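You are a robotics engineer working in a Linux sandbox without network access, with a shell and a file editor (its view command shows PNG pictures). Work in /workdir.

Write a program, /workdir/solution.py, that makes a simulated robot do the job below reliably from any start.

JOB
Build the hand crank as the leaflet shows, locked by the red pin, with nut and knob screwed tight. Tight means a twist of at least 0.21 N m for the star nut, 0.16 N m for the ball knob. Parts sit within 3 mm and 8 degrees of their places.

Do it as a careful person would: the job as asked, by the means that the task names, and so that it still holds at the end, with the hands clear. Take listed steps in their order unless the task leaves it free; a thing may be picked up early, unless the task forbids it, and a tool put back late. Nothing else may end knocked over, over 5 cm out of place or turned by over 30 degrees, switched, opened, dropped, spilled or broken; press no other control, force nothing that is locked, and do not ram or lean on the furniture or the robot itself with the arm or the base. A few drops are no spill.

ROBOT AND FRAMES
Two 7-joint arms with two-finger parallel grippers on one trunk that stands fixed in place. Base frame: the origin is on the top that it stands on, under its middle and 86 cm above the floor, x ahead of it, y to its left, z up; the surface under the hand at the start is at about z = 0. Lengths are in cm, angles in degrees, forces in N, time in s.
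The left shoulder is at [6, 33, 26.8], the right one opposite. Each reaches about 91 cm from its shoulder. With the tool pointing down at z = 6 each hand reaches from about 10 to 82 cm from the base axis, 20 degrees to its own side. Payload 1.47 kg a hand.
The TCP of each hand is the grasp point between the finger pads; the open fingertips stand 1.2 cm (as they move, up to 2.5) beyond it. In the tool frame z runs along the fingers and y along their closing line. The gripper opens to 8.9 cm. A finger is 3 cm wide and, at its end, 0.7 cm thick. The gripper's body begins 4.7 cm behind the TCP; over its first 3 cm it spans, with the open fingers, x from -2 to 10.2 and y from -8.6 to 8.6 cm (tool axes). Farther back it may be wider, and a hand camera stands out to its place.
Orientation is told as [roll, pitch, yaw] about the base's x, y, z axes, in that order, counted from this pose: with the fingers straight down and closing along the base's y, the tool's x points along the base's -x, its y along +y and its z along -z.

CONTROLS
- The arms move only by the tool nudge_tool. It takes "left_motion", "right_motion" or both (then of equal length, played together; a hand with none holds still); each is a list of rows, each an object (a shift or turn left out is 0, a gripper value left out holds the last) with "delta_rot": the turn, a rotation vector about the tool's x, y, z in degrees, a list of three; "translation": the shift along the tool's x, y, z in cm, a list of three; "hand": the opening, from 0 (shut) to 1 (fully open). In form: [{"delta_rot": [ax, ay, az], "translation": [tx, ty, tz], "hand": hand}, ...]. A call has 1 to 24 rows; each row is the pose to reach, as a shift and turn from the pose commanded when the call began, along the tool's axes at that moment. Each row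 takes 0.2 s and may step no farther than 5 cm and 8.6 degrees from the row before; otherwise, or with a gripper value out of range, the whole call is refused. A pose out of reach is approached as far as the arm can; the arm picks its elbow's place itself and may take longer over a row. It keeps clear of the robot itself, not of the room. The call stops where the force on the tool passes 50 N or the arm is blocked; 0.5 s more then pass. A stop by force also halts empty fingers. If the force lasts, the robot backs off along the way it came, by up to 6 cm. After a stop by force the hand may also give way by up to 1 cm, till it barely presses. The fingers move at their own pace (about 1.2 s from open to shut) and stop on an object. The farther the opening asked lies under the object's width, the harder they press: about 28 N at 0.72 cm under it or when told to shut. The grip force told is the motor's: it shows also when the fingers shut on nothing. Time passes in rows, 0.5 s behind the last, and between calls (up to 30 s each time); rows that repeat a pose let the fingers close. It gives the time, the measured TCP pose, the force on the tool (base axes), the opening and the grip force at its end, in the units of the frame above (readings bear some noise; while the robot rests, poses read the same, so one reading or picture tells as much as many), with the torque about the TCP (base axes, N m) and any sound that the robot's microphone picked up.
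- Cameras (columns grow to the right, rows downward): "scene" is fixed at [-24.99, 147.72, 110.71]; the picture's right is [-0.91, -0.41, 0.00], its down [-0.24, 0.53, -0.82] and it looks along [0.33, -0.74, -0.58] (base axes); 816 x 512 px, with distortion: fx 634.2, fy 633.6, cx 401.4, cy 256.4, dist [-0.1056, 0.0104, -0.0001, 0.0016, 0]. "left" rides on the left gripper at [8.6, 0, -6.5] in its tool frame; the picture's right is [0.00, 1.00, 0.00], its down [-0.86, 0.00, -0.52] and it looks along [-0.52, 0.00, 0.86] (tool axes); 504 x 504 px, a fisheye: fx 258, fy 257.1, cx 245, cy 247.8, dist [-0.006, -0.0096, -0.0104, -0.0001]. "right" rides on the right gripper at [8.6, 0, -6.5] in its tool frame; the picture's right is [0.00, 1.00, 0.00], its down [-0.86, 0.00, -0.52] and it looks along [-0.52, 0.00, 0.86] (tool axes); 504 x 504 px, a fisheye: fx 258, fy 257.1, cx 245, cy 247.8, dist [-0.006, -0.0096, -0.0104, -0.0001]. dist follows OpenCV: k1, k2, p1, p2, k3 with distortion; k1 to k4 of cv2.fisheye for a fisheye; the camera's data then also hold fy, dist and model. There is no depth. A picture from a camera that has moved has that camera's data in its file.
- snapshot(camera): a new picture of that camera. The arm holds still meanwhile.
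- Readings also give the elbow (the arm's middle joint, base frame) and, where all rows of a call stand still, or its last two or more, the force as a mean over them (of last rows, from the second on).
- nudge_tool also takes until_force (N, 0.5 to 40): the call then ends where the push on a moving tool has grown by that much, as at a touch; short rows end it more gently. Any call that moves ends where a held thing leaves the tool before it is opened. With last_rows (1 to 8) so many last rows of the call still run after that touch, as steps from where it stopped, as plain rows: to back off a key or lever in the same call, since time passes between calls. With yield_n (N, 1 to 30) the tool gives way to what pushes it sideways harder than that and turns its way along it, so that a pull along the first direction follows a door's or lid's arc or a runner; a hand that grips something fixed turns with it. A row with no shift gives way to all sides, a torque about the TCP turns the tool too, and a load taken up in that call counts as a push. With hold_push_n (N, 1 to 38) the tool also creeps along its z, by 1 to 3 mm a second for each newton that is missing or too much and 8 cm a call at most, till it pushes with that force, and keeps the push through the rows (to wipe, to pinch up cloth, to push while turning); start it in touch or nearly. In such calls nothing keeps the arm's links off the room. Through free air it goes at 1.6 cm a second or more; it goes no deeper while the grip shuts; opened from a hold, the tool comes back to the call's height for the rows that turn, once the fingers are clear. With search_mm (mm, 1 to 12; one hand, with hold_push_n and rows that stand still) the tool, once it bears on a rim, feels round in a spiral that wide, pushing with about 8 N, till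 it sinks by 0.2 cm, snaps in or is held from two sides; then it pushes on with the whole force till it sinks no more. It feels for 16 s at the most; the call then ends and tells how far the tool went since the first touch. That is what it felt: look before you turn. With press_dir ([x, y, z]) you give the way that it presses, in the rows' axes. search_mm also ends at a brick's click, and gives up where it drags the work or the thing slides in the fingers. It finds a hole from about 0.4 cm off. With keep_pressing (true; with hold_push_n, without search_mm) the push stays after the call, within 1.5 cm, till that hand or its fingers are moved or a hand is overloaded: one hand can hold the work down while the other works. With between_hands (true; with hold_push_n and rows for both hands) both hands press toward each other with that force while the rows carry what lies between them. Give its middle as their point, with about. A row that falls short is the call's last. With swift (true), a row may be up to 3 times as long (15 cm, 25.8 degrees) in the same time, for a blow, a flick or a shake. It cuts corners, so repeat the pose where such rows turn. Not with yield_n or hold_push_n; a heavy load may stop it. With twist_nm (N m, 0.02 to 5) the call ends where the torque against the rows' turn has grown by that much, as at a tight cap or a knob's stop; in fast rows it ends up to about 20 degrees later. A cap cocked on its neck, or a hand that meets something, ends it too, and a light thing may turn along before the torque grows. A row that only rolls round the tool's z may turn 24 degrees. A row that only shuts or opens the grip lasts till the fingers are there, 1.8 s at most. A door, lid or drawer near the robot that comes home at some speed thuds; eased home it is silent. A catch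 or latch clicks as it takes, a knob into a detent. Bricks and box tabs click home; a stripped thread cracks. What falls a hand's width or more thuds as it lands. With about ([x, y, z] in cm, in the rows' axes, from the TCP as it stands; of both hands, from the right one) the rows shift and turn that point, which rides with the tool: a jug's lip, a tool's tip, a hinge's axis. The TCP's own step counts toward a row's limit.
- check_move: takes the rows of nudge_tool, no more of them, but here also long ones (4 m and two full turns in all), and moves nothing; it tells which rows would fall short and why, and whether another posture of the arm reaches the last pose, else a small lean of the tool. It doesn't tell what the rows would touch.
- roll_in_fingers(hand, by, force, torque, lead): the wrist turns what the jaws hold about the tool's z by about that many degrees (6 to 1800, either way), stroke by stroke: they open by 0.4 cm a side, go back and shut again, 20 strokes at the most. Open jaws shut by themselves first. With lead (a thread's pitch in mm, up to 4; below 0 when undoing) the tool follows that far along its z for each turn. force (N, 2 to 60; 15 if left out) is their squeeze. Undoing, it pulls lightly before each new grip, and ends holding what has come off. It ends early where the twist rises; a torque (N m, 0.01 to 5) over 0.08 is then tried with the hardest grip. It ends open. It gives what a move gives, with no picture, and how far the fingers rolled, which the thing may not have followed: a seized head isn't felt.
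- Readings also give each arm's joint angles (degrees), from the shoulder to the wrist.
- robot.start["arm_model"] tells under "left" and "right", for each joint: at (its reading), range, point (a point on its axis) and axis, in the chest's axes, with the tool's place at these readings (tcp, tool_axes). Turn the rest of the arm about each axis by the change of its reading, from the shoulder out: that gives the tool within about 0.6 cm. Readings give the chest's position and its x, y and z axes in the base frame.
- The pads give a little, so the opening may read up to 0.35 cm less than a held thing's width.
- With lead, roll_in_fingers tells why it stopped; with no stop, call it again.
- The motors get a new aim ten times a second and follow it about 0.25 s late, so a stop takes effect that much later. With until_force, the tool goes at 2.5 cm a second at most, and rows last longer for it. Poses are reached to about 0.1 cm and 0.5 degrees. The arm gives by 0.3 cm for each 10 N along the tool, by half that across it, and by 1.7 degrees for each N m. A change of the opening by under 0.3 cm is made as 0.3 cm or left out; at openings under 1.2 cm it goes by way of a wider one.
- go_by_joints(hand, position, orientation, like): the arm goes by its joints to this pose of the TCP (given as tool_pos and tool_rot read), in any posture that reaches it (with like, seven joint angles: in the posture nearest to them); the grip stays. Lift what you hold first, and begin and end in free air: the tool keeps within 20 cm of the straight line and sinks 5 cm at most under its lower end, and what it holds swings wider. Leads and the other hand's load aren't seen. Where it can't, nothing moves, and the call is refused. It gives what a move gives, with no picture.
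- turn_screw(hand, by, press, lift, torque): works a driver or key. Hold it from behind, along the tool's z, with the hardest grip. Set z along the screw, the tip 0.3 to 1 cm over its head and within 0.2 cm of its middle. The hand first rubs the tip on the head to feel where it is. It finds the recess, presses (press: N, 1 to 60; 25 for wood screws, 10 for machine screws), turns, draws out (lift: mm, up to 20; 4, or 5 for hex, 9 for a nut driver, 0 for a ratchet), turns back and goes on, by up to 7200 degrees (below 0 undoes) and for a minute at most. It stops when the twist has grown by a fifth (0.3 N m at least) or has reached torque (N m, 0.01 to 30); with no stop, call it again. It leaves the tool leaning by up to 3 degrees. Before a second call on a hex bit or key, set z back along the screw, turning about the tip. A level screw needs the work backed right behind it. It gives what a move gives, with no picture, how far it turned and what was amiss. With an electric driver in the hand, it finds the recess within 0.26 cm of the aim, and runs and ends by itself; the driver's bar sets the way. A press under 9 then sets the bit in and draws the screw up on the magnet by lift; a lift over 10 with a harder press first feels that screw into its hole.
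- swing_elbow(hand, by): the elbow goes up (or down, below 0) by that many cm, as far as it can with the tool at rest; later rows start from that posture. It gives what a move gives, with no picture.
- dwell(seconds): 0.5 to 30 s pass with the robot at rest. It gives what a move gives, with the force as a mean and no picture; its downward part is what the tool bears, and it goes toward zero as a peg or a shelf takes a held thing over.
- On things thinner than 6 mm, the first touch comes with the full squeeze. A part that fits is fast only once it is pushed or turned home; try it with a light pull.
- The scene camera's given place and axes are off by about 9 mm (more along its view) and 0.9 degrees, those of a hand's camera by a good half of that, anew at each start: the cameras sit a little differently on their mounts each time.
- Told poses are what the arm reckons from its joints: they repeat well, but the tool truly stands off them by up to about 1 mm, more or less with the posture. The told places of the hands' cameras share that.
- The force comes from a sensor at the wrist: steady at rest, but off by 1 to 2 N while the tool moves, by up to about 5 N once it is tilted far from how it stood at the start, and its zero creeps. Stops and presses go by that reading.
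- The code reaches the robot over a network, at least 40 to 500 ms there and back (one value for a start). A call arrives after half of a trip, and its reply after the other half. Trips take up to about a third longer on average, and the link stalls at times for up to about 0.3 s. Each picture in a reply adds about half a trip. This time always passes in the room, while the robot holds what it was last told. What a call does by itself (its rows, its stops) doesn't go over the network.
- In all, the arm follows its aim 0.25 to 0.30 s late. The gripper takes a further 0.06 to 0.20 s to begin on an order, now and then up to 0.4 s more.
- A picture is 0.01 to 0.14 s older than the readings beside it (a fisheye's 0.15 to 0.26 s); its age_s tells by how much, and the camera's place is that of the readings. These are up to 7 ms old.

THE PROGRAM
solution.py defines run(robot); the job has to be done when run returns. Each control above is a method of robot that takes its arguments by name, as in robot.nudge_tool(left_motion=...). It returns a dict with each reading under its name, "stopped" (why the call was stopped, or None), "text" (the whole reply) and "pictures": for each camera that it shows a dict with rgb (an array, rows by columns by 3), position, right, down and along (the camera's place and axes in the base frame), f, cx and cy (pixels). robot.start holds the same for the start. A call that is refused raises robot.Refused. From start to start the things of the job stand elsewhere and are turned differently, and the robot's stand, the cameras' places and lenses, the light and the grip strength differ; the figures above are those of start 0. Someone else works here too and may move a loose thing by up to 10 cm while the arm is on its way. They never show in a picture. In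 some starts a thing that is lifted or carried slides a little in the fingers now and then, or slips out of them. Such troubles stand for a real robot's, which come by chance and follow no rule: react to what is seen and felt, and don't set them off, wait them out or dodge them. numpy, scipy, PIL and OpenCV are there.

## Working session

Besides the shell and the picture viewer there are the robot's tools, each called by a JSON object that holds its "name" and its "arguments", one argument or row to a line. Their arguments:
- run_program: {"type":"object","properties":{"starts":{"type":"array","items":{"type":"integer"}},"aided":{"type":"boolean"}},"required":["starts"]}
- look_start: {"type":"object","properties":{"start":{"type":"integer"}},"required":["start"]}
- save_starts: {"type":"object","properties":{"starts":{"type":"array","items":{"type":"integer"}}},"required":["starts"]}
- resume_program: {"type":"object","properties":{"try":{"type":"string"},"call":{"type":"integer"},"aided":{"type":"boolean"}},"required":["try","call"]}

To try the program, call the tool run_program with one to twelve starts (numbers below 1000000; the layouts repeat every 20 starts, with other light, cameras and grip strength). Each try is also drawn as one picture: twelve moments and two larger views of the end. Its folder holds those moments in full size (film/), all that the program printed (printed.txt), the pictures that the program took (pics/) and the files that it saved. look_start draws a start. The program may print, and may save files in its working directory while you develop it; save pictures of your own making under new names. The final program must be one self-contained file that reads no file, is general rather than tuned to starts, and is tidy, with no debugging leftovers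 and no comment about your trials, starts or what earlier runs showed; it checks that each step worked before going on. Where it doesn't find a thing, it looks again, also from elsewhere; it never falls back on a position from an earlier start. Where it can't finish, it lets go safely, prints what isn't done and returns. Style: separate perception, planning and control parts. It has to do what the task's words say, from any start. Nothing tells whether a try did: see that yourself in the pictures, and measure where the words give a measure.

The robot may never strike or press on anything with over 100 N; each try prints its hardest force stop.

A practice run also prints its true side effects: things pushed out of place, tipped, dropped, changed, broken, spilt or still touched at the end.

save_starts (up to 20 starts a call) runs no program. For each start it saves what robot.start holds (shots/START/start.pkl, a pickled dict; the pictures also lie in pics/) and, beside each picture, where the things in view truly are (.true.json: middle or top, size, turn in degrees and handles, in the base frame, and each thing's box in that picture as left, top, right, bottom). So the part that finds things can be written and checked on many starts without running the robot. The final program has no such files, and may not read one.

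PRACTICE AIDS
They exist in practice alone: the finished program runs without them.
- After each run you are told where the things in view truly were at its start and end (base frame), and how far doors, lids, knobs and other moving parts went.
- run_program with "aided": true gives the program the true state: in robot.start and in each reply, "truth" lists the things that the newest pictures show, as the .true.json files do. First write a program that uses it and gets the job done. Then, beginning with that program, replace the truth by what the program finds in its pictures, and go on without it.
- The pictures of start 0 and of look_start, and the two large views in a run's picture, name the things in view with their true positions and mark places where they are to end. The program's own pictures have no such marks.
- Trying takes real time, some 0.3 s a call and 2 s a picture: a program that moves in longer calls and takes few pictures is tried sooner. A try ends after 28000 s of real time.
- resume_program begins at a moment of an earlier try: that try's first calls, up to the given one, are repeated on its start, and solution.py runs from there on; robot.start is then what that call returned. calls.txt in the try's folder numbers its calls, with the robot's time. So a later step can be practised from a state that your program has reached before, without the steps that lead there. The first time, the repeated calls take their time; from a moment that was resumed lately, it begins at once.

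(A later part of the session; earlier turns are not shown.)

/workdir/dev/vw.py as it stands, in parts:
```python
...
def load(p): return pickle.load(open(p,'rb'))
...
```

```bash
mkdir -p /workdir/dev/src; cd /workdir/dev/src; cat > a_head.py <<'EOF'
"""Builds the hand crank on its mount with the left arm.

Lengths are in cm, angles in degrees, forces in N and torques in N m.
"""
import math
from dataclasses import dataclass

import cv2
import numpy as np
from scipy.optimize import least_squares
from scipy.spatial.transform import Rotation


class Trouble(Exception):
    """A step did not work; the message says how."""


# =============================================================================
# Geometry
# =============================================================================

EX, EY, UP = np.eye(3)


def turn(vector):
    """The rotation matrix of a rotation vector in degrees."""
    return Rotation.from_rotvec(np.asarray(vector, float), degrees=True).as_matrix()


def turn_vector(matrix):
    return Rotation.from_matrix(matrix).as_rotvec(degrees=True)


def unit(vectors):
    vectors = np.asarray(vectors, float)
    return vectors / (np.linalg.norm(vectors, axis=-1, keepdims=True) + 1e-12)


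def flat(vector):
    return np.array([vector[0], vector[1], 0.0])


def bearing(vector):
    return math.degrees(math.atan2(vector[1], vector[0]))


def wrap(angle, period=360.0):
    return (angle + period / 2) % period - period / 2


def angle_between(a, b):
    return math.degrees(math.acos(np.clip(unit(a) @ unit(b), -1, 1)))


def align(a, b):
    """The smallest rotation that takes direction a to direction b."""
    return turn(unit(np.cross(a, b)) * angle_between(a, b))


class Pose:
    """A place p with axes R (as columns)."""

    def __init__(self, p=(0, 0, 0), R=np.eye(3)):
        self.p, self.R = np.array(p, float), np.array(R, float)

    @staticmethod
    def upright(p, yaw=0.0):
        return Pose(p, turn(UP * yaw))

    def __matmul__(self, other):
        return Pose(self.p + self.R @ other.p, self.R @ other.R)

    def inverse(self):
        return Pose(-self.R.T @ self.p, self.R.T)

    def at(self, points):
        return np.asarray(points, float) @ self.R.T + self.p

    def shifted(self, offset):
        return Pose(self.p + offset, self.R)

    def at_height(self, z):
        return Pose([self.p[0], self.p[1], z], self.R)

    def turned(self, vector, pivot=None):
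        pivot = self.p if pivot is None else pivot
        return Pose(pivot + turn(vector) @ (self.p - pivot), turn(vector) @ self.R)

    @property
    def axis(self):
        return self.R[:, 2]

    @property
    def yaw(self):
        return bearing(self.R[:, 0])

    @property
    def tilt(self):
        return angle_between(self.axis, UP)

EOF
cat > b_parts.py <<'EOF'

# =============================================================================
# The kit. A part's frame lies at the middle of its foot, with z up its bore.
# The x axis of the mount points from the spindle to the red hole, and that of
# the crank arm from the hub to the stud.
# =============================================================================

BAR_TOP, SHOULDER_TOP, SPINDLE_TOP = 3.3, 7.65, 9.6     # over the mount's foot
PIN_RADIUS, STUD_RADIUS = 6.5, 12.5                     # from the spindle
SPROCKET_SHOULDER, ARM_TOP, STUD_TOP = 1.9, 1.2, 2.5    # over the part's foot
THREAD_PITCH = 0.125


@dataclass(frozen=True)
class Part:
    name: str
    height: float
    radius: float           # of its outline on the board
    width: float            # between the fingers
    tips: float             # height of the fingertips over its foot when it is held
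    period: float = 0.0     # it can be gripped again after this turn; 0 if it is round
    rests: tuple = (0.0,)   # heights over the board at which its foot may lie
    twist: float = 0.0      # torque that it is screwed to


BRONZE = Part("bronze washer", 0.4, 1.7, 3.4, -0.2, rests=(0.8, 0.0))
BUSHING = Part("brass bushing", 3.8, 0.9, 1.8, 2.0)
SPROCKET = Part("sprocket", 3.7, 2.65, 2.4, 2.1, period=90.0)
ARM = Part("crank arm", 1.8, 2.2, 4.4, 0.15, period=360.0)
STEEL = Part("steel washer", 0.3, 1.5, 3.0, -0.12, rests=(0.8, 0.0))
NUT = Part("star nut", 1.6, 1.7, 3.12, 0.4, period=60.0, twist=0.34)
PIN = Part("red pin", 6.8, 0.9, 1.8, 5.4, rests=(0.2,))
KNOB = Part("ball knob", 4.2, 1.9, 3.8, 1.0, twist=0.27)
MOUNT = Part("mount", SPINDLE_TOP, 3.5, 0.0, 0.0, period=360.0)

LEAFLET_ORDER = (BRONZE, BUSHING, SPROCKET, ARM, STEEL, NUT, PIN, KNOB)

EOF
cat > e_control.py <<'EOF'

# =============================================================================
# Control
# =============================================================================

class Hand:
    """One arm: its readings, and moves given as poses in the base frame."""

    def __init__(self, robot, side):
        self.robot, self.side, self.reading = robot, side, robot.start
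        self.shoulder = np.array(robot.start["arm_model"][side]["point"][0]) + robot.start["chest position"]
        self.aim = self.pose

    def _read(self, name):
        return np.array(self.reading[f"{self.side}_{name}"], float)

    @property
    def pose(self):
        axes = Rotation.from_euler("xyz", self._read("tool_rot"), degrees=True).as_matrix()
        return Pose(self._read("tool_pos"), axes @ FINGERS_DOWN)

    @property
    def force(self):
        steady = f"{self.side}_mean force" in self.reading
        return self._read("mean force" if steady else "contact_force")

    @property
    def twist(self):
        """The torque against a clockwise turn about the tool's z."""
        return -float(self._read("wrist_torque") @ self.pose.axis)

    @property
    def gap(self):
        return float(self._read("finger_gap"))

    @property
    def outward(self):
        return unit(flat(self.aim.p - self.shoulder))

    def call(self, control, **arguments):
        """Runs a control of the robot that leaves the tool where it ends."""
        self.reading = getattr(self.robot, control)(**arguments)
        self.aim = self.pose
        return self.reading

    def _rows(self, poses):
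        steps = [self.aim.inverse() @ pose for pose in poses]
        return [{"translation": step.p.tolist(), "delta_rot": turn_vector(step.R).tolist()} for step in steps]

    def follow(self, poses, **options):
        """Goes through the poses, one a row. False if it was stopped on the way."""
        for first in range(0, len(poses), 20):
            batch = poses[first:first + 20]
            reply = self.call("nudge_tool", **{f"{self.side}_motion": self._rows(batch)}, **options)
            if reply["stopped"] or "hold_push_n" in options:
                return not reply["stopped"]
            if "out of reach" in reply["text"]:
                raise Trouble("the arm fell short of a pose")
            self.aim = batch[-1]
        return True

    def line(self, goal, step=4.0, swing=8.0):
        """Poses from the aim to the goal, turning the way for which the last joint has room."""
        start = self.aim
        yaw = wrap(tool_yaw(goal.R) - tool_yaw(start.R))
        wrist = self._read("joint angles")[6] + yaw - wrap(bearing(goal.p - self.shoulder) - bearing(self.outward))
        yaw += wrap(wrist) - wrist
        lean = turn_vector(start.R.T @ turn(UP * -yaw) @ goal.R)
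        count = math.ceil(max(np.linalg.norm(goal.p - start.p) / step,
                              (abs(yaw) + np.linalg.norm(lean)) / swing, 1))
        return [Pose(start.p + (goal.p - start.p) * s, turn(UP * yaw * s) @ start.R @ turn(lean * s))
                for s in np.arange(1, count + 1) / count]

    def move(self, goal, step=4.0):
        if not self.follow(self.line(goal, step)):
            raise Trouble("the hand was stopped on its way")

    def settle(self, goal, step=4.0):
        """A move through free air, repeated until little is left of its error."""
        self.move(goal, step)
        for _ in range(3):
            self.aim = self.pose
            if (np.linalg.norm(self.aim.p - goal.p) < 0.04
                    and np.linalg.norm(turn_vector(self.aim.R.T @ goal.R)) < 0.35):
                return
            self.move(goal)

    def feel(self, goal, step=0.1, force=3.0):
        """Creeps towards the goal. True if it touched something first."""
        poses = self.line(goal, step)
        return not self.follow(poses + poses[-1:] * 2, until_force=force)

    def nudge(self, offset=(0, 0, 0), rotation=(0, 0, 0), pivot=None):
        """A small step from the aim, then a rest for steady readings."""
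        poses = [self.aim.turned(np.multiply(rotation, s), pivot).shifted(np.multiply(offset, s))
                 for s in (0.5, 1, 1, 1)]
        return self.follow(poses)

    def reaches(self, poses):
        reply = self.robot.check_move(**{f"{self.side}_motion": self._rows(poses)})
        return reply

    def open(self, gap):
        aim = self.aim
        self.call("nudge_tool", **{f"{self.side}_motion": [{"hand": min(gap / FULL_GAP, 1.0)}]})
        self.aim = aim

    def shut(self):
        self.open(0.0)

    def picture(self):
        """The hand camera's picture; the hand first rests for as long as the picture lags."""
        self.follow([self.aim] * 2)
        return self.robot.snapshot(camera=self.side)


class Fitter:
    """Moves in which the hand, or the part in it, touches the work."""

    MOST_PUSH = 26.0

    def __init__(self, hand):
        self.hand = hand

    def _relief(self, force):
        """The sideways step that takes a sideways force off the tool."""
        return flat(force) * 0.04

    def _righting(self, axes):
        """The turn that takes most of a tilt away from the given axes out of the tool."""
        return flat(turn_vector(axes @ self.hand.pose.R.T)) * 0.7

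    def find_hole(self, hold, goal, reach=3.0):
        """Feels round for the hole from its rim, then stands the part straight again."""
        hand = self.hand
        down = (hand.aim.R.T @ -goal.axis).tolist()
        hand.follow([hand.aim] * 2, hold_push_n=4, search_mm=reach, press_dir=down)
        part = hand.aim @ hold
        hand.nudge(rotation=turn_vector(goal.R @ part.R.T), pivot=part.p)

    def push(self, axes, pivot_depth, zero, floor):
        """Pushes straight down in short steps until the tool sinks no more or is at the floor.

        The arm gives outward as it pushes, so each step also goes a little inward.
        """
        hand, stalls = self.hand, 0
        for _ in range(45):
            force, before = hand.force - zero, hand.pose.p
            if stalls >= 2 or before[2] < floor:
                return
            depth = min(0.2, (self.MOST_PUSH - force[2]) * 0.04)
            hand.nudge(self._relief(force) - (UP + 0.4 * hand.outward) * depth,
                       self._righting(axes), before - UP * pivot_depth)
            stuck = before[2] - hand.pose.p[2] < 0.04 and (hand.force - zero)[2] > self.MOST_PUSH - 7
            stalls = stalls + 1 if stuck else 0

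    def wobble(self, angle, pivot_depth):
        """Rocks the pressed part round its axis, to work it past a catch."""
        start = self.hand.aim
        pivot = self.hand.pose.p - UP * pivot_depth
        poses = []
        for row in range(18):
            size, phase = angle * min(1, (row + 1) / 3, (17 - row) / 3), row * math.pi / 4
            poses.append(start.turned([size * math.cos(phase), size * math.sin(phase), 0], pivot))
        self.hand.follow(poses + [start] * 2)

    def unload(self, axes, pivot_depth, zero):
        """Eases the tool off until it bears on nothing."""
        hand = self.hand
        for _ in range(7):
            force = hand.force - zero
            if np.linalg.norm(force) < 2.0:
                break
            outward = hand.outward
            hand.nudge(force * 0.05 + (UP * (force @ outward) + outward * force[2]) * 0.03,
                       self._righting(axes), hand.pose.p - UP * pivot_depth)
        hand.aim = hand.pose

    def press_home(self, axes, pivot_depth, zero, home):
        """Presses a tight part down until the tool is at the height home. True if it got there."""
        hand, angle = self.hand, 2.0
        for _ in range(9):
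            before = hand.pose.p[2]
            self.push(axes, pivot_depth, zero, home - 0.6)
            log('pushed', hand.pose.p.round(2), hand.force, 'home', round(home, 2))
            if hand.pose.p[2] < home + 0.25:
                break
            angle = 3.0 if hand.pose.p[2] < before - 0.3 else min(angle + 0.75, 5.0)
            self.wobble(angle, pivot_depth)
        reached = hand.pose.p[2] < home + 0.25
        self.unload(axes, pivot_depth, zero)
        return reached

    def screw_down(self, part, start):
        """Turns the gripped part from the tool pose start until it is tight; gives the turns made."""
        hand, turns = self.hand, 0.0
        while turns < 14:
            reply = hand.call("roll_in_fingers", hand=hand.side, by=720, force=15,
                              torque=part.twist, lead=THREAD_PITCH * 10)
            turns += reply["fingers rolled"] / 360
            log('rolled', reply["fingers rolled"], reply["stopped"], hand.pose.p.round(2), hand.force)
            place = start.p + start.axis * THREAD_PITCH * min(turns, 7)
            hand.settle(Pose(place, align(hand.pose.axis, start.axis) @ hand.pose.R))
            if reply["stopped"] or "stopped" in reply["text"]:
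                break
        return turns

    def tighten(self, part):
        """Grips the part and twists it in small steps; gives the torque that it held."""
        hand = self.hand
        rest = hand.twist
        hand.shut()
        if abs(hand.gap - part.width) > 0.5:
            return 0.0
        turned = 0.0
        while turned < 25 and hand.twist - rest < part.twist:
            hand.nudge(rotation=hand.aim.axis * 1.0)
            turned += 1.0
        held = hand.twist - rest
        log('tighten', turned, round(held, 2), hand.force, hand.gap)
        hand.nudge(rotation=hand.aim.axis * -1.0)
        return held

EOF
cat > d_planning.py <<'EOF'

# =============================================================================
# Planning
# =============================================================================

FINGERS_DOWN = np.diag([-1.0, 1.0, -1.0])
FULL_GAP = 8.9
WORK_YAW = -90.0        # the middle of the left wrist's range, with the camera beside the work
NEAREST = 19.0          # the upright tool stays this far from the shoulder's axis
CAMERA_OFFSET = 8.6


def tool_axes(yaw):
    return turn(UP * yaw) @ FINGERS_DOWN


def tool_yaw(axes):
    return bearing(axes[:, 1]) - 90.0


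def finger_length(gap):
    """How far the fingertips stand beyond the TCP at this opening."""
    return math.sqrt(5.5 ** 2 - (gap / 2 - 0.9) ** 2) - 3.0


def plan_grasp(part, pose, board, shoulder):
    """The tool pose at which the fingers close on a part that stands upright."""
    tips = pose.at(UP * part.tips)
    tips[2] = max(tips[2], board + 0.08)
    away = flat(tips - shoulder)
    lean = min(25.0, 3.5 * (NEAREST - np.linalg.norm(away)))
    yaw = bearing(away) - 180.0 if lean > 0 else WORK_YAW
    if part.period:
        yaw += wrap(pose.yaw - yaw, part.period)
    axes = tool_axes(yaw)
    if lean > 0:
        axes = axes @ turn(EY * -(lean + 6.0))
    return Pose(tips - axes[:, 2] * finger_length(part.width), axes)


@dataclass
class Seat:
    goal: Pose          # where the part is to sit
    entry: float        # how far above that its foot meets the work
    rims: tuple         # heights above the goal at which it may land on a rim
    slack: float = 0.3  # it counts as seated this far above the goal


def plan_seat(part, mount, arm):
    """Where a part goes, given the poses of the mount and (once it is on) of the crank arm."""
    if part is KNOB:
        return Seat(arm @ Pose([STUD_RADIUS, 0, ARM_TOP + 0.75]), STUD_TOP - ARM_TOP - 0.75, (0.55,))
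    if part is PIN:
        shank = 5.15
        hole = arm.at([PIN_RADIUS, 0, ARM_TOP])
        return Seat(Pose(hole - UP * shank, mount.R), shank, (shank, mount.p[2] + BAR_TOP - hole[2] + shank))
    bush_top = BAR_TOP + BRONZE.height + BUSHING.height
    foot, rims = {
        BRONZE: (BAR_TOP, (SHOULDER_TOP,)),
        BUSHING: (BAR_TOP + BRONZE.height, (SHOULDER_TOP,)),
        SPROCKET: (BAR_TOP + BRONZE.height, (bush_top,)),
        ARM: (BAR_TOP + BRONZE.height + SPROCKET_SHOULDER, (bush_top,)),
        STEEL: (bush_top, (SHOULDER_TOP,)),
        NUT: (bush_top + STEEL.height + 0.7, ()),
    }[part]
    return Seat(mount @ Pose(UP * foot), SPINDLE_TOP - foot, tuple(z - foot for z in (SPINDLE_TOP,) + rims))


def facing(part, goal, hold, yaw):
    """The goal turned about its axis, as far as the part's shape allows, for a tool at this yaw."""
    spin = wrap(yaw - tool_yaw((goal @ hold.inverse()).R))
    if part in (SPROCKET, ARM):
        spin = round(spin / part.period) * part.period
    return goal @ Pose.upright([0, 0, 0], spin)

EOF
cat > x_aided.py <<'EOF'

import pickle
LOG = []
TRUE = {BRONZE: 'bronze thrust', BUSHING: 'brass bushing', SPROCKET: 'chain sprocket', ARM: 'crank arm', STEEL: 'steel top', NUT: 'star nut', PIN: 'lock pin', KNOB: 'ball knob', MOUNT: 'crank mount'}
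def log(*a):
    print('  ', *a)
def true_pose(part, reply):
    for t in reply['truth']:
        if TRUE[part] in t['name']:
            P = Pose.upright(t['centre'], t['yaw'])
            if part is ARM: P = P @ Pose(R=turn(EY * t['tilt']))
            P = P @ Pose({ARM: [-5.8, 0, -1.25], MOUNT: [-5, 0, -4.8]}.get(part, [0, 0, -part.height / 2]))
            P.true = t
            return P
class Job:
    def __init__(s, robot):
        s.robot = robot; s.hand = Hand(robot, 'left'); s.fit = Fitter(s.hand); s.known = {}; s.first = {}
    def snap(s, tag):
        r = s.hand.picture()
        c = {k: v for k, v in r['pictures']['left'].items() if k != 'rgb'}
        LOG.append(dict(tag=tag, cam=c, tool=(s.hand.pose.p, s.hand.pose.R), gap=s.hand.gap, truth=r['truth'], clock=s.hand.reading['clock']))
        for part in TRUE:
            P = true_pose(part, r)
            if P is not None:
                old = s.known.get(part)
                if old is not None and not tag.startswith(part.name) and np.linalg.norm(old.p - P.p) > .8 and part is not getattr(s, 'cur', None):
                    print('MOVED', tag, s.hand.reading['clock'], part.name, old.true['centre'], P.true['centre'], P.true['yaw'], P.true['tilt'])
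                s.known[part] = P
        return r
    def travel(s, goal, z):
        h = s.hand
        if h.aim.p[2] < z - .1: h.move(h.aim.at_height(z))
        h.move(goal.at_height(max(z, goal.p[2])), 3)
        if goal.p[2] < z: h.move(goal, 3)
    def looks(s, tag, tool):
        top = tool.shifted(flat(tool.R[:, 0]) * -CAMERA_OFFSET).at_height(19)
        if np.linalg.norm(flat(top.p - s.hand.shoulder)) < 20: top = tool.at_height(19)
        s.travel(top, 19); s.snap(tag + ' top')
    def prepare(s):
        r = Hand(s.robot, 'right'); r.move(Pose([34, -27, 31], tool_axes(60)))
        h = s.hand
        h.move(Pose([32, 46, 28], tool_axes(-90)))
        for x, y, z, yaw in [(32, 46, 26, -90), (32, 30, 26, -90), (32, 14, 26, -90), (32, -2, 26, -90), (30, 10, 22, -150), (32, 22, 24, -210), (32, 34, 22, -270), (28, 34, 22, -180)]:
            h.move(Pose([x, y, z], tool_axes(yaw))); s.snap('survey')
        m = s.known[MOUNT]
        h.open(1.0)
        spot = Pose(m.at([9.8, 0, BAR_TOP + finger_length(1.0)]), tool_axes(-90))
        s.travel(spot.shifted(UP * 1.2), 19); s.snap('touch')
        h.feel(spot.shifted(-UP), .06, 2); s.board = h.pose.p[2] - finger_length(h.gap) - BAR_TOP; log('board', round(s.board, 2))
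    def offs(s, part, hold):
        P = s.known[part]; now = s.hand.pose @ hold
        return (P.p - now.p).round(2), P.true['yaw'], P.true['tilt'], s.hand.gap
    def pick(s, part):
        h = s.hand
        h.open(part.width + 1.6)
        g = plan_grasp(part, s.known[part], s.board, h.shoulder)
        s.looks(part.name, g)
        for k in range(3):
            P = s.known[part]
            g = plan_grasp(part, P, s.board, h.shoulder)
            pre = g.shifted(UP * (part.height - part.tips + 2))
            s.travel(pre, 19); h.settle(pre); s.snap(part.name + ' over')
            if np.linalg.norm(s.known[part].p - P.p) < .3: break
            print('MOVED late', part.name, P.true['centre'], s.known[part].true)
        if h.feel(g, .25, 4): log('touched on the way', h.pose.p, g.p)
        h.settle(g); h.shut()
        hold = h.pose.inverse() @ Pose([*P.p[:2], P.p[2]], P.R)
        s.snap(part.name + ' grip')
        if abs(h.gap - part.width) > .3:
            print('MISSED', part.name, h.gap, s.known[part].true); h.open(part.width + 1.6); return None
        h.move(h.aim.shifted(UP * (6 if part is PIN else 3)), 1); s.snap(part.name + ' lifted')
        o = s.offs(part, hold)
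        if np.linalg.norm(o[0]) > .15 or o[2] > 1: print('SLID lifted', part.name, o)
        return hold
    def place(s, part, hold):
        h = s.hand; fit = s.fit
        seat = plan_seat(part, s.known[MOUNT], s.known[ARM])
        goal = facing(part, seat.goal, hold, WORK_YAW)
        tool = goal @ hold.inverse()
        hang = h.pose.p[2] - (h.pose @ hold).p[2]
        s.travel(tool.shifted(goal.axis * (seat.entry + .6)), s.board + SPINDLE_TOP + 1.5 + hang)
        h.settle(tool.shifted(goal.axis * (seat.entry + .6))); s.snap(part.name + ' above')
        o = s.offs(part, hold)
        if abs(h.gap - part.width) > .4:
            print('LOST', part.name, h.reading['clock'], s.known[part].true); return False
        if np.linalg.norm(o[0]) > .15 or o[2] > 1 + goal.tilt:
            print('SLID above', part.name, o)
            hold = h.pose.inverse() @ Pose(s.known[part].p, (h.pose @ hold).R); tool = goal @ hold.inverse(); h.settle(tool.shifted(goal.axis * (seat.entry + .6)))
        zero = h.force
        for k in range(6):
            left = ((h.aim @ hold).p - goal.p) @ goal.axis
            touched = h.feel(h.aim.shifted(-goal.axis * (left + .5)), .12)
            left = ((h.pose @ hold).p - goal.p) @ goal.axis
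            log(part.name, 'stop', touched, round(left, 2), (h.pose.p - tool.p)[:2].round(2), h.gap)
            if left < seat.slack: break
            if any(abs(left - r) < .25 for r in seat.rims) and k < 4:
                fit.find_hole(hold, goal); continue
            if part is SPROCKET:
                h.open(part.width + .5); h.settle(Pose(h.pose.p, tool.R)); zero = h.force
                h.feel(h.aim.shifted(-UP * (left + .6)), .08, 2); h.shut()
                hold = Pose([0, 0, finger_length(part.width) + SPROCKET_SHOULDER], hold.R); tool = goal @ hold.inverse()
            s.snap(part.name + ' tight')
            if not fit.press_home(tool.R, 3.0, zero, tool.p[2]): print('NOT HOME', part.name)
            break
        s.snap(part.name + ' seated')
        if part.twist:
            turns = fit.screw_down(part, h.pose); t = fit.tighten(part); log('turns', turns, t)
        h.open(part.width + 1.2); h.move(h.aim.shifted(UP * 4), 2)
        v = Pose(goal.p, tool_axes(-90)).at_height(19.5)
        s.travel(v, 19.5); s.snap(part.name + ' done'); h.move(v.shifted([0, -8.6, 0])); s.snap(part.name + ' done top')
        t = s.known[part].true; log('=>', part.name, t['centre'], t['yaw'], t['tilt'])
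        return True
def run(robot):
    j = Job(robot)
    try:
        j.prepare()
        for part in LEAFLET_ORDER:
            j.cur = part
            for k in range(3):
                hold = j.pick(part)
                if hold is not None and j.place(part, hold): break
                j.hand.open(8.9); j.hand.move(j.hand.aim.at_height(24))
                for y in (40, 22, 4): j.hand.move(Pose([32, y, 26], tool_axes(-90))); j.snap(part.name + ' search')
                print('NOW', j.known[part].true)
                if j.known[part].true['tilt'] > 10: raise Trouble('fallen')
    except (Trouble, robot.Refused) as e:
        print('TROUBLE', e, j.hand.reading['text'][-300:] if 'reach' in j.hand.reading['text'] else '', j.hand.pose.p, j.hand.reading['left_joint angles'])
    finally:
        pickle.dump(LOG, open('log.pkl', 'wb'))
EOF
cat a_head.py b_parts.py d_planning.py e_control.py x_aided.py > ../../solution.py; cd ../..; python -c "
import solution as s, numpy as np
g=s.plan_grasp(s.STEEL,s.Pose([20.8,30,4.1]),3.3,np.array([6,33,26.8])); print(g.p,g.R.round(2), s.tool_yaw(g.R))"
```

```text
[21.6129709 29.8352086  6.3035476] [[ 0.92 -0.2  -0.33]
 [-0.19 -0.98  0.07]
 [-0.34  0.   -0.94]] -191.4587523458772
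```

{"name": "run_program", "arguments": {
  "starts": [7],
  "aided": true
}}

```text
start 7: the program ran to its end; ended at 289 s after 235 calls; force stops 0; side effects: none; picture: runs/027_start7/film.png
truly, at the start (base frame, cm): bronze thrust washer middle [21.8, 38.0, 4.3], turned -90.0 degrees; brass bushing middle [25.3, 45.5, 5.2], turned -90.0 degrees; chain sprocket middle [33.3, 39.0, 5.1], turned -90.0 degrees; crank arm middle [36.8, 2.2, 4.5], turned -90.0 degrees; steel top washer middle [20.8, 30.0, 4.2], turned -90.0 degrees; lock pin middle [26.3, -3.5, 6.9], turned -90.0 degrees; star nut middle [21.3, 12.0, 4.1], turned -90.0 degrees; ball knob middle [23.3, 4.0, 5.3], turned -90.0 degrees; wing nut middle [53.4, 32.0, 38.1], turned 102.0 degrees; paint can lid middle [53.0, 60.0, 9.8], turned -90.0 degrees; bottom right sixteen-drawer parts cabinet drawer middle [56.3, 30.5, 38.9], slid to 0.0 (shut 0.0, open 12.5); crank leaflet middle [53.0, 18.0, 13.0], turned -90.0 degrees; blue paint can middle [53.0, 60.0, 4.9], turned -90.0 degrees; crank mount middle [31.3, 21.0, 8.1], turned -90.0 degrees; plywood sample middle [25.0, 61.0, 0.6], turned 90.0 degrees; crank parts board middle [29.3, 21.0, 4.3], turned -90.0 degrees
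truly, at the end (base frame, cm): crank arm middle [36.8, 2.5, 4.5], turned -91.0 degrees; steel top washer middle [20.8, 30.0, 4.2], turned -90.0 degrees; lock pin middle [26.3, -3.5, 6.9], turned -90.0 degrees; star nut middle [21.3, 12.0, 4.1], turned -90.0 degrees; ball knob middle [23.3, 4.0, 5.3], turned -90.0 degrees; crank mount middle [31.3, 21.0, 8.1], turned -90.0 degrees; crank leaflet middle [53.0, 18.0, 13.0], turned -90.0 degrees; crank parts board middle [29.3, 21.0, 4.3], turned -90.0 degrees; nail middle [51.0, -25.0, 8.1], slid to 0.0 (shut 0.0, open 3.6); burred steel strip middle [36.0, -25.0, 0.3], turned 86.0 degrees; block with a started nail middle [51.0, -25.0, 3.2], turned 83.0 degrees; corded drill middle [34.1, -50.1, 3.1], turned 180.0 degrees; drill chuck middle [45.6, -43.5, 3.1], turned to 0.0 degrees (shut 0.0, open 360.0); drill trigger middle [32.1, -48.4, 2.3], slid to -0.0 (shut 0.0, open 0.8); bottom right sixteen-drawer parts cabinet drawer middle [56.3, 30.5, 38.9], slid to 0.0 (shut 0.0, open 12.5)
truly, parts that move: bottom right sixteen-drawer parts cabinet drawer slides from 0 (shut) to 125 (open) mm: 0 at the start, 0 to 0 on the way, 0 at the end; nail slides from 0 (shut) to 36 (open) mm: 0 at the start, 0 to 0 on the way, 0 at the end; drill chuck turns from 0 (shut) to 360 (open) degrees: 0 at the start, 0 to 0 on the way, 0 at the end; drill trigger slides from 0 (shut) to 8 (open) mm: -0 at the start, -0 to -0 on the way, -0 at the end
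   board 3.31
   bronze washer stop True 0.06 [-0.01 -0.01] 3.31
   => bronze washer [31.3, 26.0, 6.8] -17.0 0
   brass bushing stop True 0.04 [-0.02  0.  ] 1.79
   => brass bushing [31.3, 26.0, 8.9] -90.0 0
   sprocket stop True 3.51 [-0.02  0.07] 2.42
   pushed [31.26 26.03 13.68] [ 0.1   0.55 24.7 ] home 11.39
   pushed [31.25 26.09 13.36] [-0.52 -1.6  24.21] home 11.39
   pushed [31.19 26.03 11.38] [-0.09 -1.75 25.42] home 11.39
   => sprocket [31.2, 26.0, 8.9] -90.0 0
TROUBLE the hand was stopped on its way  [36.84  7.98 16.83] [-25.6, -20.1, 61.8, 136.6, 21.7, 55.3, 111.8]
```

```bash
cd /workdir; tail -8 runs/027_start7/calls.txt; python - <<'EOF'
import pickle
L=pickle.load(open('runs/027_start7/log.pkl','rb'))
for e in L[-5:]:
    print(e['tag'],e['clock'],e['tool'][0],e['gap'],[(t['centre'],t['yaw'],t['tilt']) for t in e['truth'] if 'crank arm' in t['name']])
EOF
ls -la --time-style=full-iso runs/027_start7 | head; ls -la --time-style=full-iso solution.py
```

```text
228 281.9 s nudge_tool
229 283.8 s nudge_tool
230 284.9 s nudge_tool
231 285.0 s snapshot
232 286.3 s nudge_tool
233 287.3 s nudge_tool
234 287.4 s snapshot
235 288.6 s nudge_tool
sprocket done top 262.8 [31.34 17.42 19.5 ] 3.55 [([36.8, 2.2, 4.5], -90.0, 0)]
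crank arm top 267.3 [36.88 -0.58 19.02] 5.97 [([36.8, 2.2, 4.5], -90.0, 0)]
crank arm over 274.4 [36.82  8.05  9.39] 5.97 [([36.8, 2.2, 4.5], -90.0, 0)]
crank arm grip 284.9 [36.85  7.99  5.71] 4.41 [([36.8, 2.2, 4.5], -90.0, 0)]
crank arm lifted 287.3 [36.79  8.04  8.73] 4.41 [([36.8, 2.2, 7.6], -90.0, 0)]
total 1820
drwxr-xr-x  4 agent agent    4096 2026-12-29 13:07:47.088786201 +0000 .
drwxr-xr-x 28 agent agent    4096 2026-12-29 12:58:19.184762247 +0000 ..
-rw-r--r--  1 agent agent    5139 1970-01-01 00:00:00.000000000 +0000 calls.txt
drwxr-xr-x  2 agent agent    4096 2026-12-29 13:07:47.068786200 +0000 film
-rw-r--r--  1 agent agent 1692740 1970-01-01 00:00:00.000000000 +0000 film.png
-rw-r--r--  1 agent agent  114668 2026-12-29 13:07:36.695816309 +0000 log.pkl
drwxr-xr-x  2 agent agent    4096 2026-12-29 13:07:35.183494567 +0000 pics
-rw-r--r--  1 agent agent     586 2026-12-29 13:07:36.691703216 +0000 printed.txt
-rw-r--r--  1 agent agent   23924 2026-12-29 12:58:19.190494860 +0000 solution.py
-rw-r--r-- 1 agent agent 23924 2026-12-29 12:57:48.130357654 +0000 solution.py
```

View /workdir/runs/027_start7/film.png

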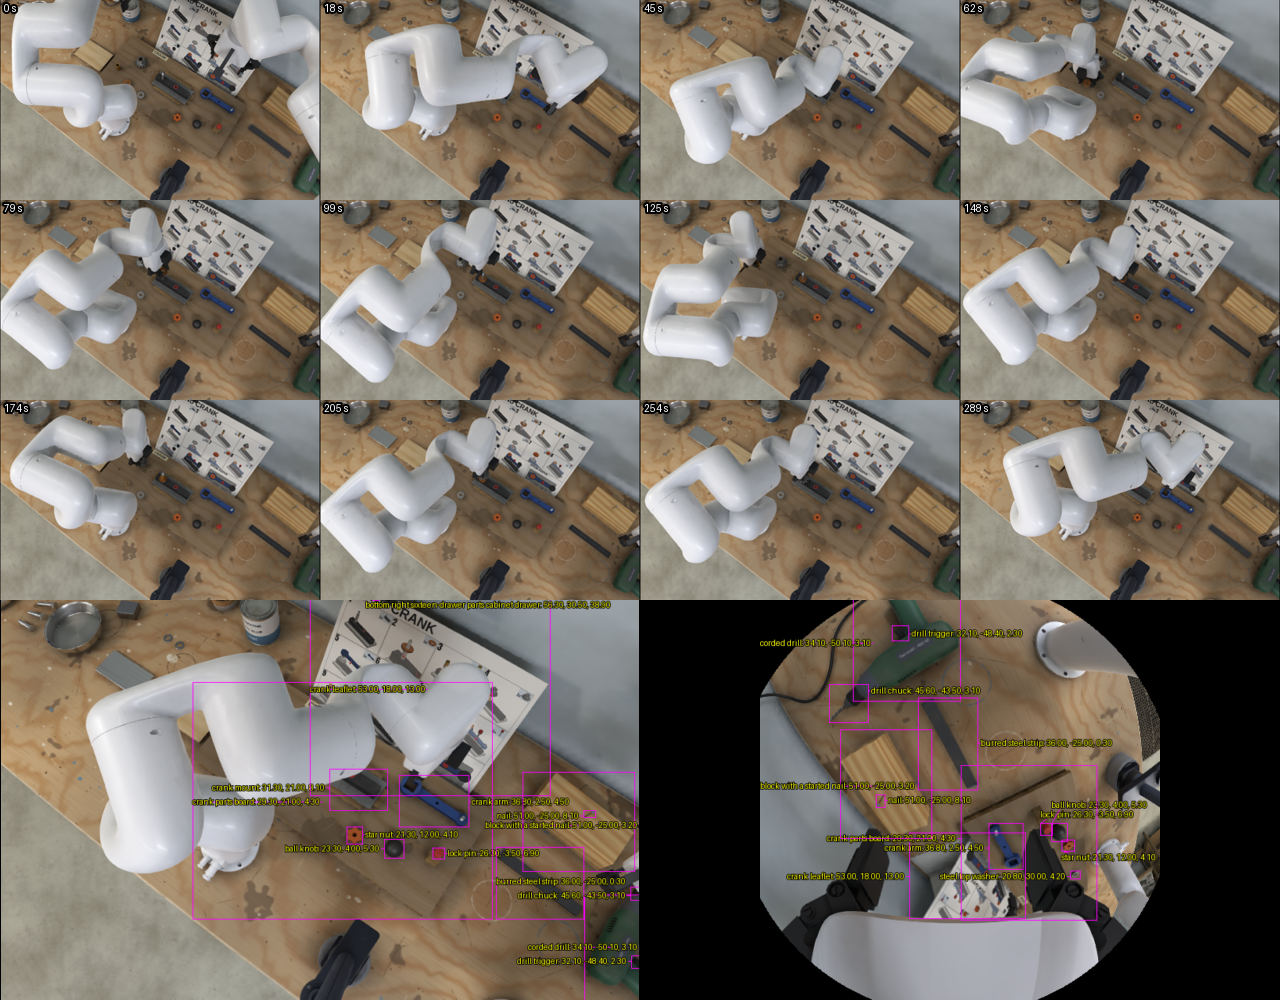

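```bash
cd /workdir; ls; ls dev dev/src runs; cat dev/src/a_head.py dev/src/b_parts.py dev/src/d_planning.py
```

```text
dev
mont.py
pics
runs
shots
solution.py
start0
v
dev:
ba.py
c7.npy
e1.py
e2.py
e3.py
e4.py
e5.py
e6.py
e7.py
lib0.py
lib1.py
meas.py
src
vw.py

dev/src:
a_head.py
b_parts.py
d_planning.py
e_control.py
x_aided.py

runs:
002_start1
003_start7
004_start1
005_start1
006_start1
007_start1
008_start1
009_start1
010_start1
011_start1
012_start1
013_start1
014_start1
015_start1
016_start1
017_start1
018_start1
019_start1
020_start1
021_start1
022_start1
023_start1
024_start1
025_start1
026_start1
027_start7
"""Builds the hand crank on its mount with the left arm.

Lengths are in cm, angles in degrees, forces in N and torques in N m.
"""
import math
from dataclasses import dataclass

import cv2
import numpy as np
from scipy.optimize import least_squares
from scipy.spatial.transform import Rotation


class Trouble(Exception):
    """A step did not work; the message says how."""


# =============================================================================
# Geometry
# =============================================================================

EX, EY, UP = np.eye(3)


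def turn(vector):
    """The rotation matrix of a rotation vector in degrees."""
    return Rotation.from_rotvec(np.asarray(vector, float), degrees=True).as_matrix()


def turn_vector(matrix):
    return Rotation.from_matrix(matrix).as_rotvec(degrees=True)


def unit(vectors):
    vectors = np.asarray(vectors, float)
    return vectors / (np.linalg.norm(vectors, axis=-1, keepdims=True) + 1e-12)


def flat(vector):
    return np.array([vector[0], vector[1], 0.0])


def bearing(vector):
    return math.degrees(math.atan2(vector[1], vector[0]))


def wrap(angle, period=360.0):
    return (angle + period / 2) % period - period / 2


def angle_between(a, b):
    return math.degrees(math.acos(np.clip(unit(a) @ unit(b), -1, 1)))


def align(a, b):
    """The smallest rotation that takes direction a to direction b."""
    return turn(unit(np.cross(a, b)) * angle_between(a, b))


class Pose:
    """A place p with axes R (as columns)."""

    def __init__(self, p=(0, 0, 0), R=np.eye(3)):
        self.p, self.R = np.array(p, float), np.array(R, float)

    @staticmethod
    def upright(p, yaw=0.0):
        return Pose(p, turn(UP * yaw))

    def __matmul__(self, other):
        return Pose(self.p + self.R @ other.p, self.R @ other.R)

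    def inverse(self):
        return Pose(-self.R.T @ self.p, self.R.T)

    def at(self, points):
        return np.asarray(points, float) @ self.R.T + self.p

    def shifted(self, offset):
        return Pose(self.p + offset, self.R)

    def at_height(self, z):
        return Pose([self.p[0], self.p[1], z], self.R)

    def turned(self, vector, pivot=None):
        pivot = self.p if pivot is None else pivot
        return Pose(pivot + turn(vector) @ (self.p - pivot), turn(vector) @ self.R)

    @property
    def axis(self):
        return self.R[:, 2]

    @property
    def yaw(self):
        return bearing(self.R[:, 0])

    @property
    def tilt(self):
        return angle_between(self.axis, UP)


# =============================================================================
# The kit. A part's frame lies at the middle of its foot, with z up its bore.
# The x axis of the mount points from the spindle to the red hole, and that of
# the crank arm from the hub to the stud.
# =============================================================================

BAR_TOP, SHOULDER_TOP, SPINDLE_TOP = 3.3, 7.65, 9.6     # over the mount's foot
PIN_RADIUS, STUD_RADIUS = 6.5, 12.5                     # from the spindle
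SPROCKET_SHOULDER, ARM_TOP, STUD_TOP = 1.9, 1.2, 2.5    # over the part's foot
THREAD_PITCH = 0.125


@dataclass(frozen=True)
class Part:
    name: str
    height: float
    radius: float           # of its outline on the board
    width: float            # between the fingers
    tips: float             # height of the fingertips over its foot when it is held
    period: float = 0.0     # it can be gripped again after this turn; 0 if it is round
    rests: tuple = (0.0,)   # heights over the board at which its foot may lie
    twist: float = 0.0      # torque that it is screwed to


BRONZE = Part("bronze washer", 0.4, 1.7, 3.4, -0.2, rests=(0.8, 0.0))
BUSHING = Part("brass bushing", 3.8, 0.9, 1.8, 2.0)
SPROCKET = Part("sprocket", 3.7, 2.65, 2.4, 2.1, period=90.0)
ARM = Part("crank arm", 1.8, 2.2, 4.4, 0.15, period=360.0)
STEEL = Part("steel washer", 0.3, 1.5, 3.0, -0.12, rests=(0.8, 0.0))
NUT = Part("star nut", 1.6, 1.7, 3.12, 0.4, period=60.0, twist=0.34)
PIN = Part("red pin", 6.8, 0.9, 1.8, 5.4, rests=(0.2,))
KNOB = Part("ball knob", 4.2, 1.9, 3.8, 1.0, twist=0.27)
MOUNT = Part("mount", SPINDLE_TOP, 3.5, 0.0, 0.0, period=360.0)

LEAFLET_ORDER = (BRONZE, BUSHING, SPROCKET, ARM, STEEL, NUT, PIN, KNOB)


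# =============================================================================
# Planning
# =============================================================================

FINGERS_DOWN = np.diag([-1.0, 1.0, -1.0])
FULL_GAP = 8.9
WORK_YAW = -90.0        # the middle of the left wrist's range, with the camera beside the work
NEAREST = 19.0          # the upright tool stays this far from the shoulder's axis
CAMERA_OFFSET = 8.6


def tool_axes(yaw):
    return turn(UP * yaw) @ FINGERS_DOWN


def tool_yaw(axes):
    return bearing(axes[:, 1]) - 90.0


def finger_length(gap):
    """How far the fingertips stand beyond the TCP at this opening."""
    return math.sqrt(5.5 ** 2 - (gap / 2 - 0.9) ** 2) - 3.0


def plan_grasp(part, pose, board, shoulder):
    """The tool pose at which the fingers close on a part that stands upright."""
    tips = pose.at(UP * part.tips)
    tips[2] = max(tips[2], board + 0.08)
    away = flat(tips - shoulder)
    lean = min(25.0, 3.5 * (NEAREST - np.linalg.norm(away)))
    yaw = bearing(away) - 180.0 if lean > 0 else WORK_YAW
    if part.period:
        yaw += wrap(pose.yaw - yaw, part.period)
    axes = tool_axes(yaw)
    if lean > 0:
        axes = axes @ turn(EY * -(lean + 6.0))
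    return Pose(tips - axes[:, 2] * finger_length(part.width), axes)


@dataclass
class Seat:
    goal: Pose          # where the part is to sit
    entry: float        # how far above that its foot meets the work
    rims: tuple         # heights above the goal at which it may land on a rim
    slack: float = 0.3  # it counts as seated this far above the goal


def plan_seat(part, mount, arm):
    """Where a part goes, given the poses of the mount and (once it is on) of the crank arm."""
    if part is KNOB:
        return Seat(arm @ Pose([STUD_RADIUS, 0, ARM_TOP + 0.75]), STUD_TOP - ARM_TOP - 0.75, (0.55,))
    if part is PIN:
        shank = 5.15
        hole = arm.at([PIN_RADIUS, 0, ARM_TOP])
        return Seat(Pose(hole - UP * shank, mount.R), shank, (shank, mount.p[2] + BAR_TOP - hole[2] + shank))
    bush_top = BAR_TOP + BRONZE.height + BUSHING.height
    foot, rims = {
        BRONZE: (BAR_TOP, (SHOULDER_TOP,)),
        BUSHING: (BAR_TOP + BRONZE.height, (SHOULDER_TOP,)),
        SPROCKET: (BAR_TOP + BRONZE.height, (bush_top,)),
        ARM: (BAR_TOP + BRONZE.height + SPROCKET_SHOULDER, (bush_top,)),
        STEEL: (bush_top, (SHOULDER_TOP,)),
        NUT: (bush_top + STEEL.height + 0.7, ()),
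    }[part]
    return Seat(mount @ Pose(UP * foot), SPINDLE_TOP - foot, tuple(z - foot for z in (SPINDLE_TOP,) + rims))


def facing(part, goal, hold, yaw):
    """The goal turned about its axis, as far as the part's shape allows, for a tool at this yaw."""
    spin = wrap(yaw - tool_yaw((goal @ hold.inverse()).R))
    if part in (SPROCKET, ARM):
        spin = round(spin / part.period) * part.period
    return goal @ Pose.upright([0, 0, 0], spin)
```

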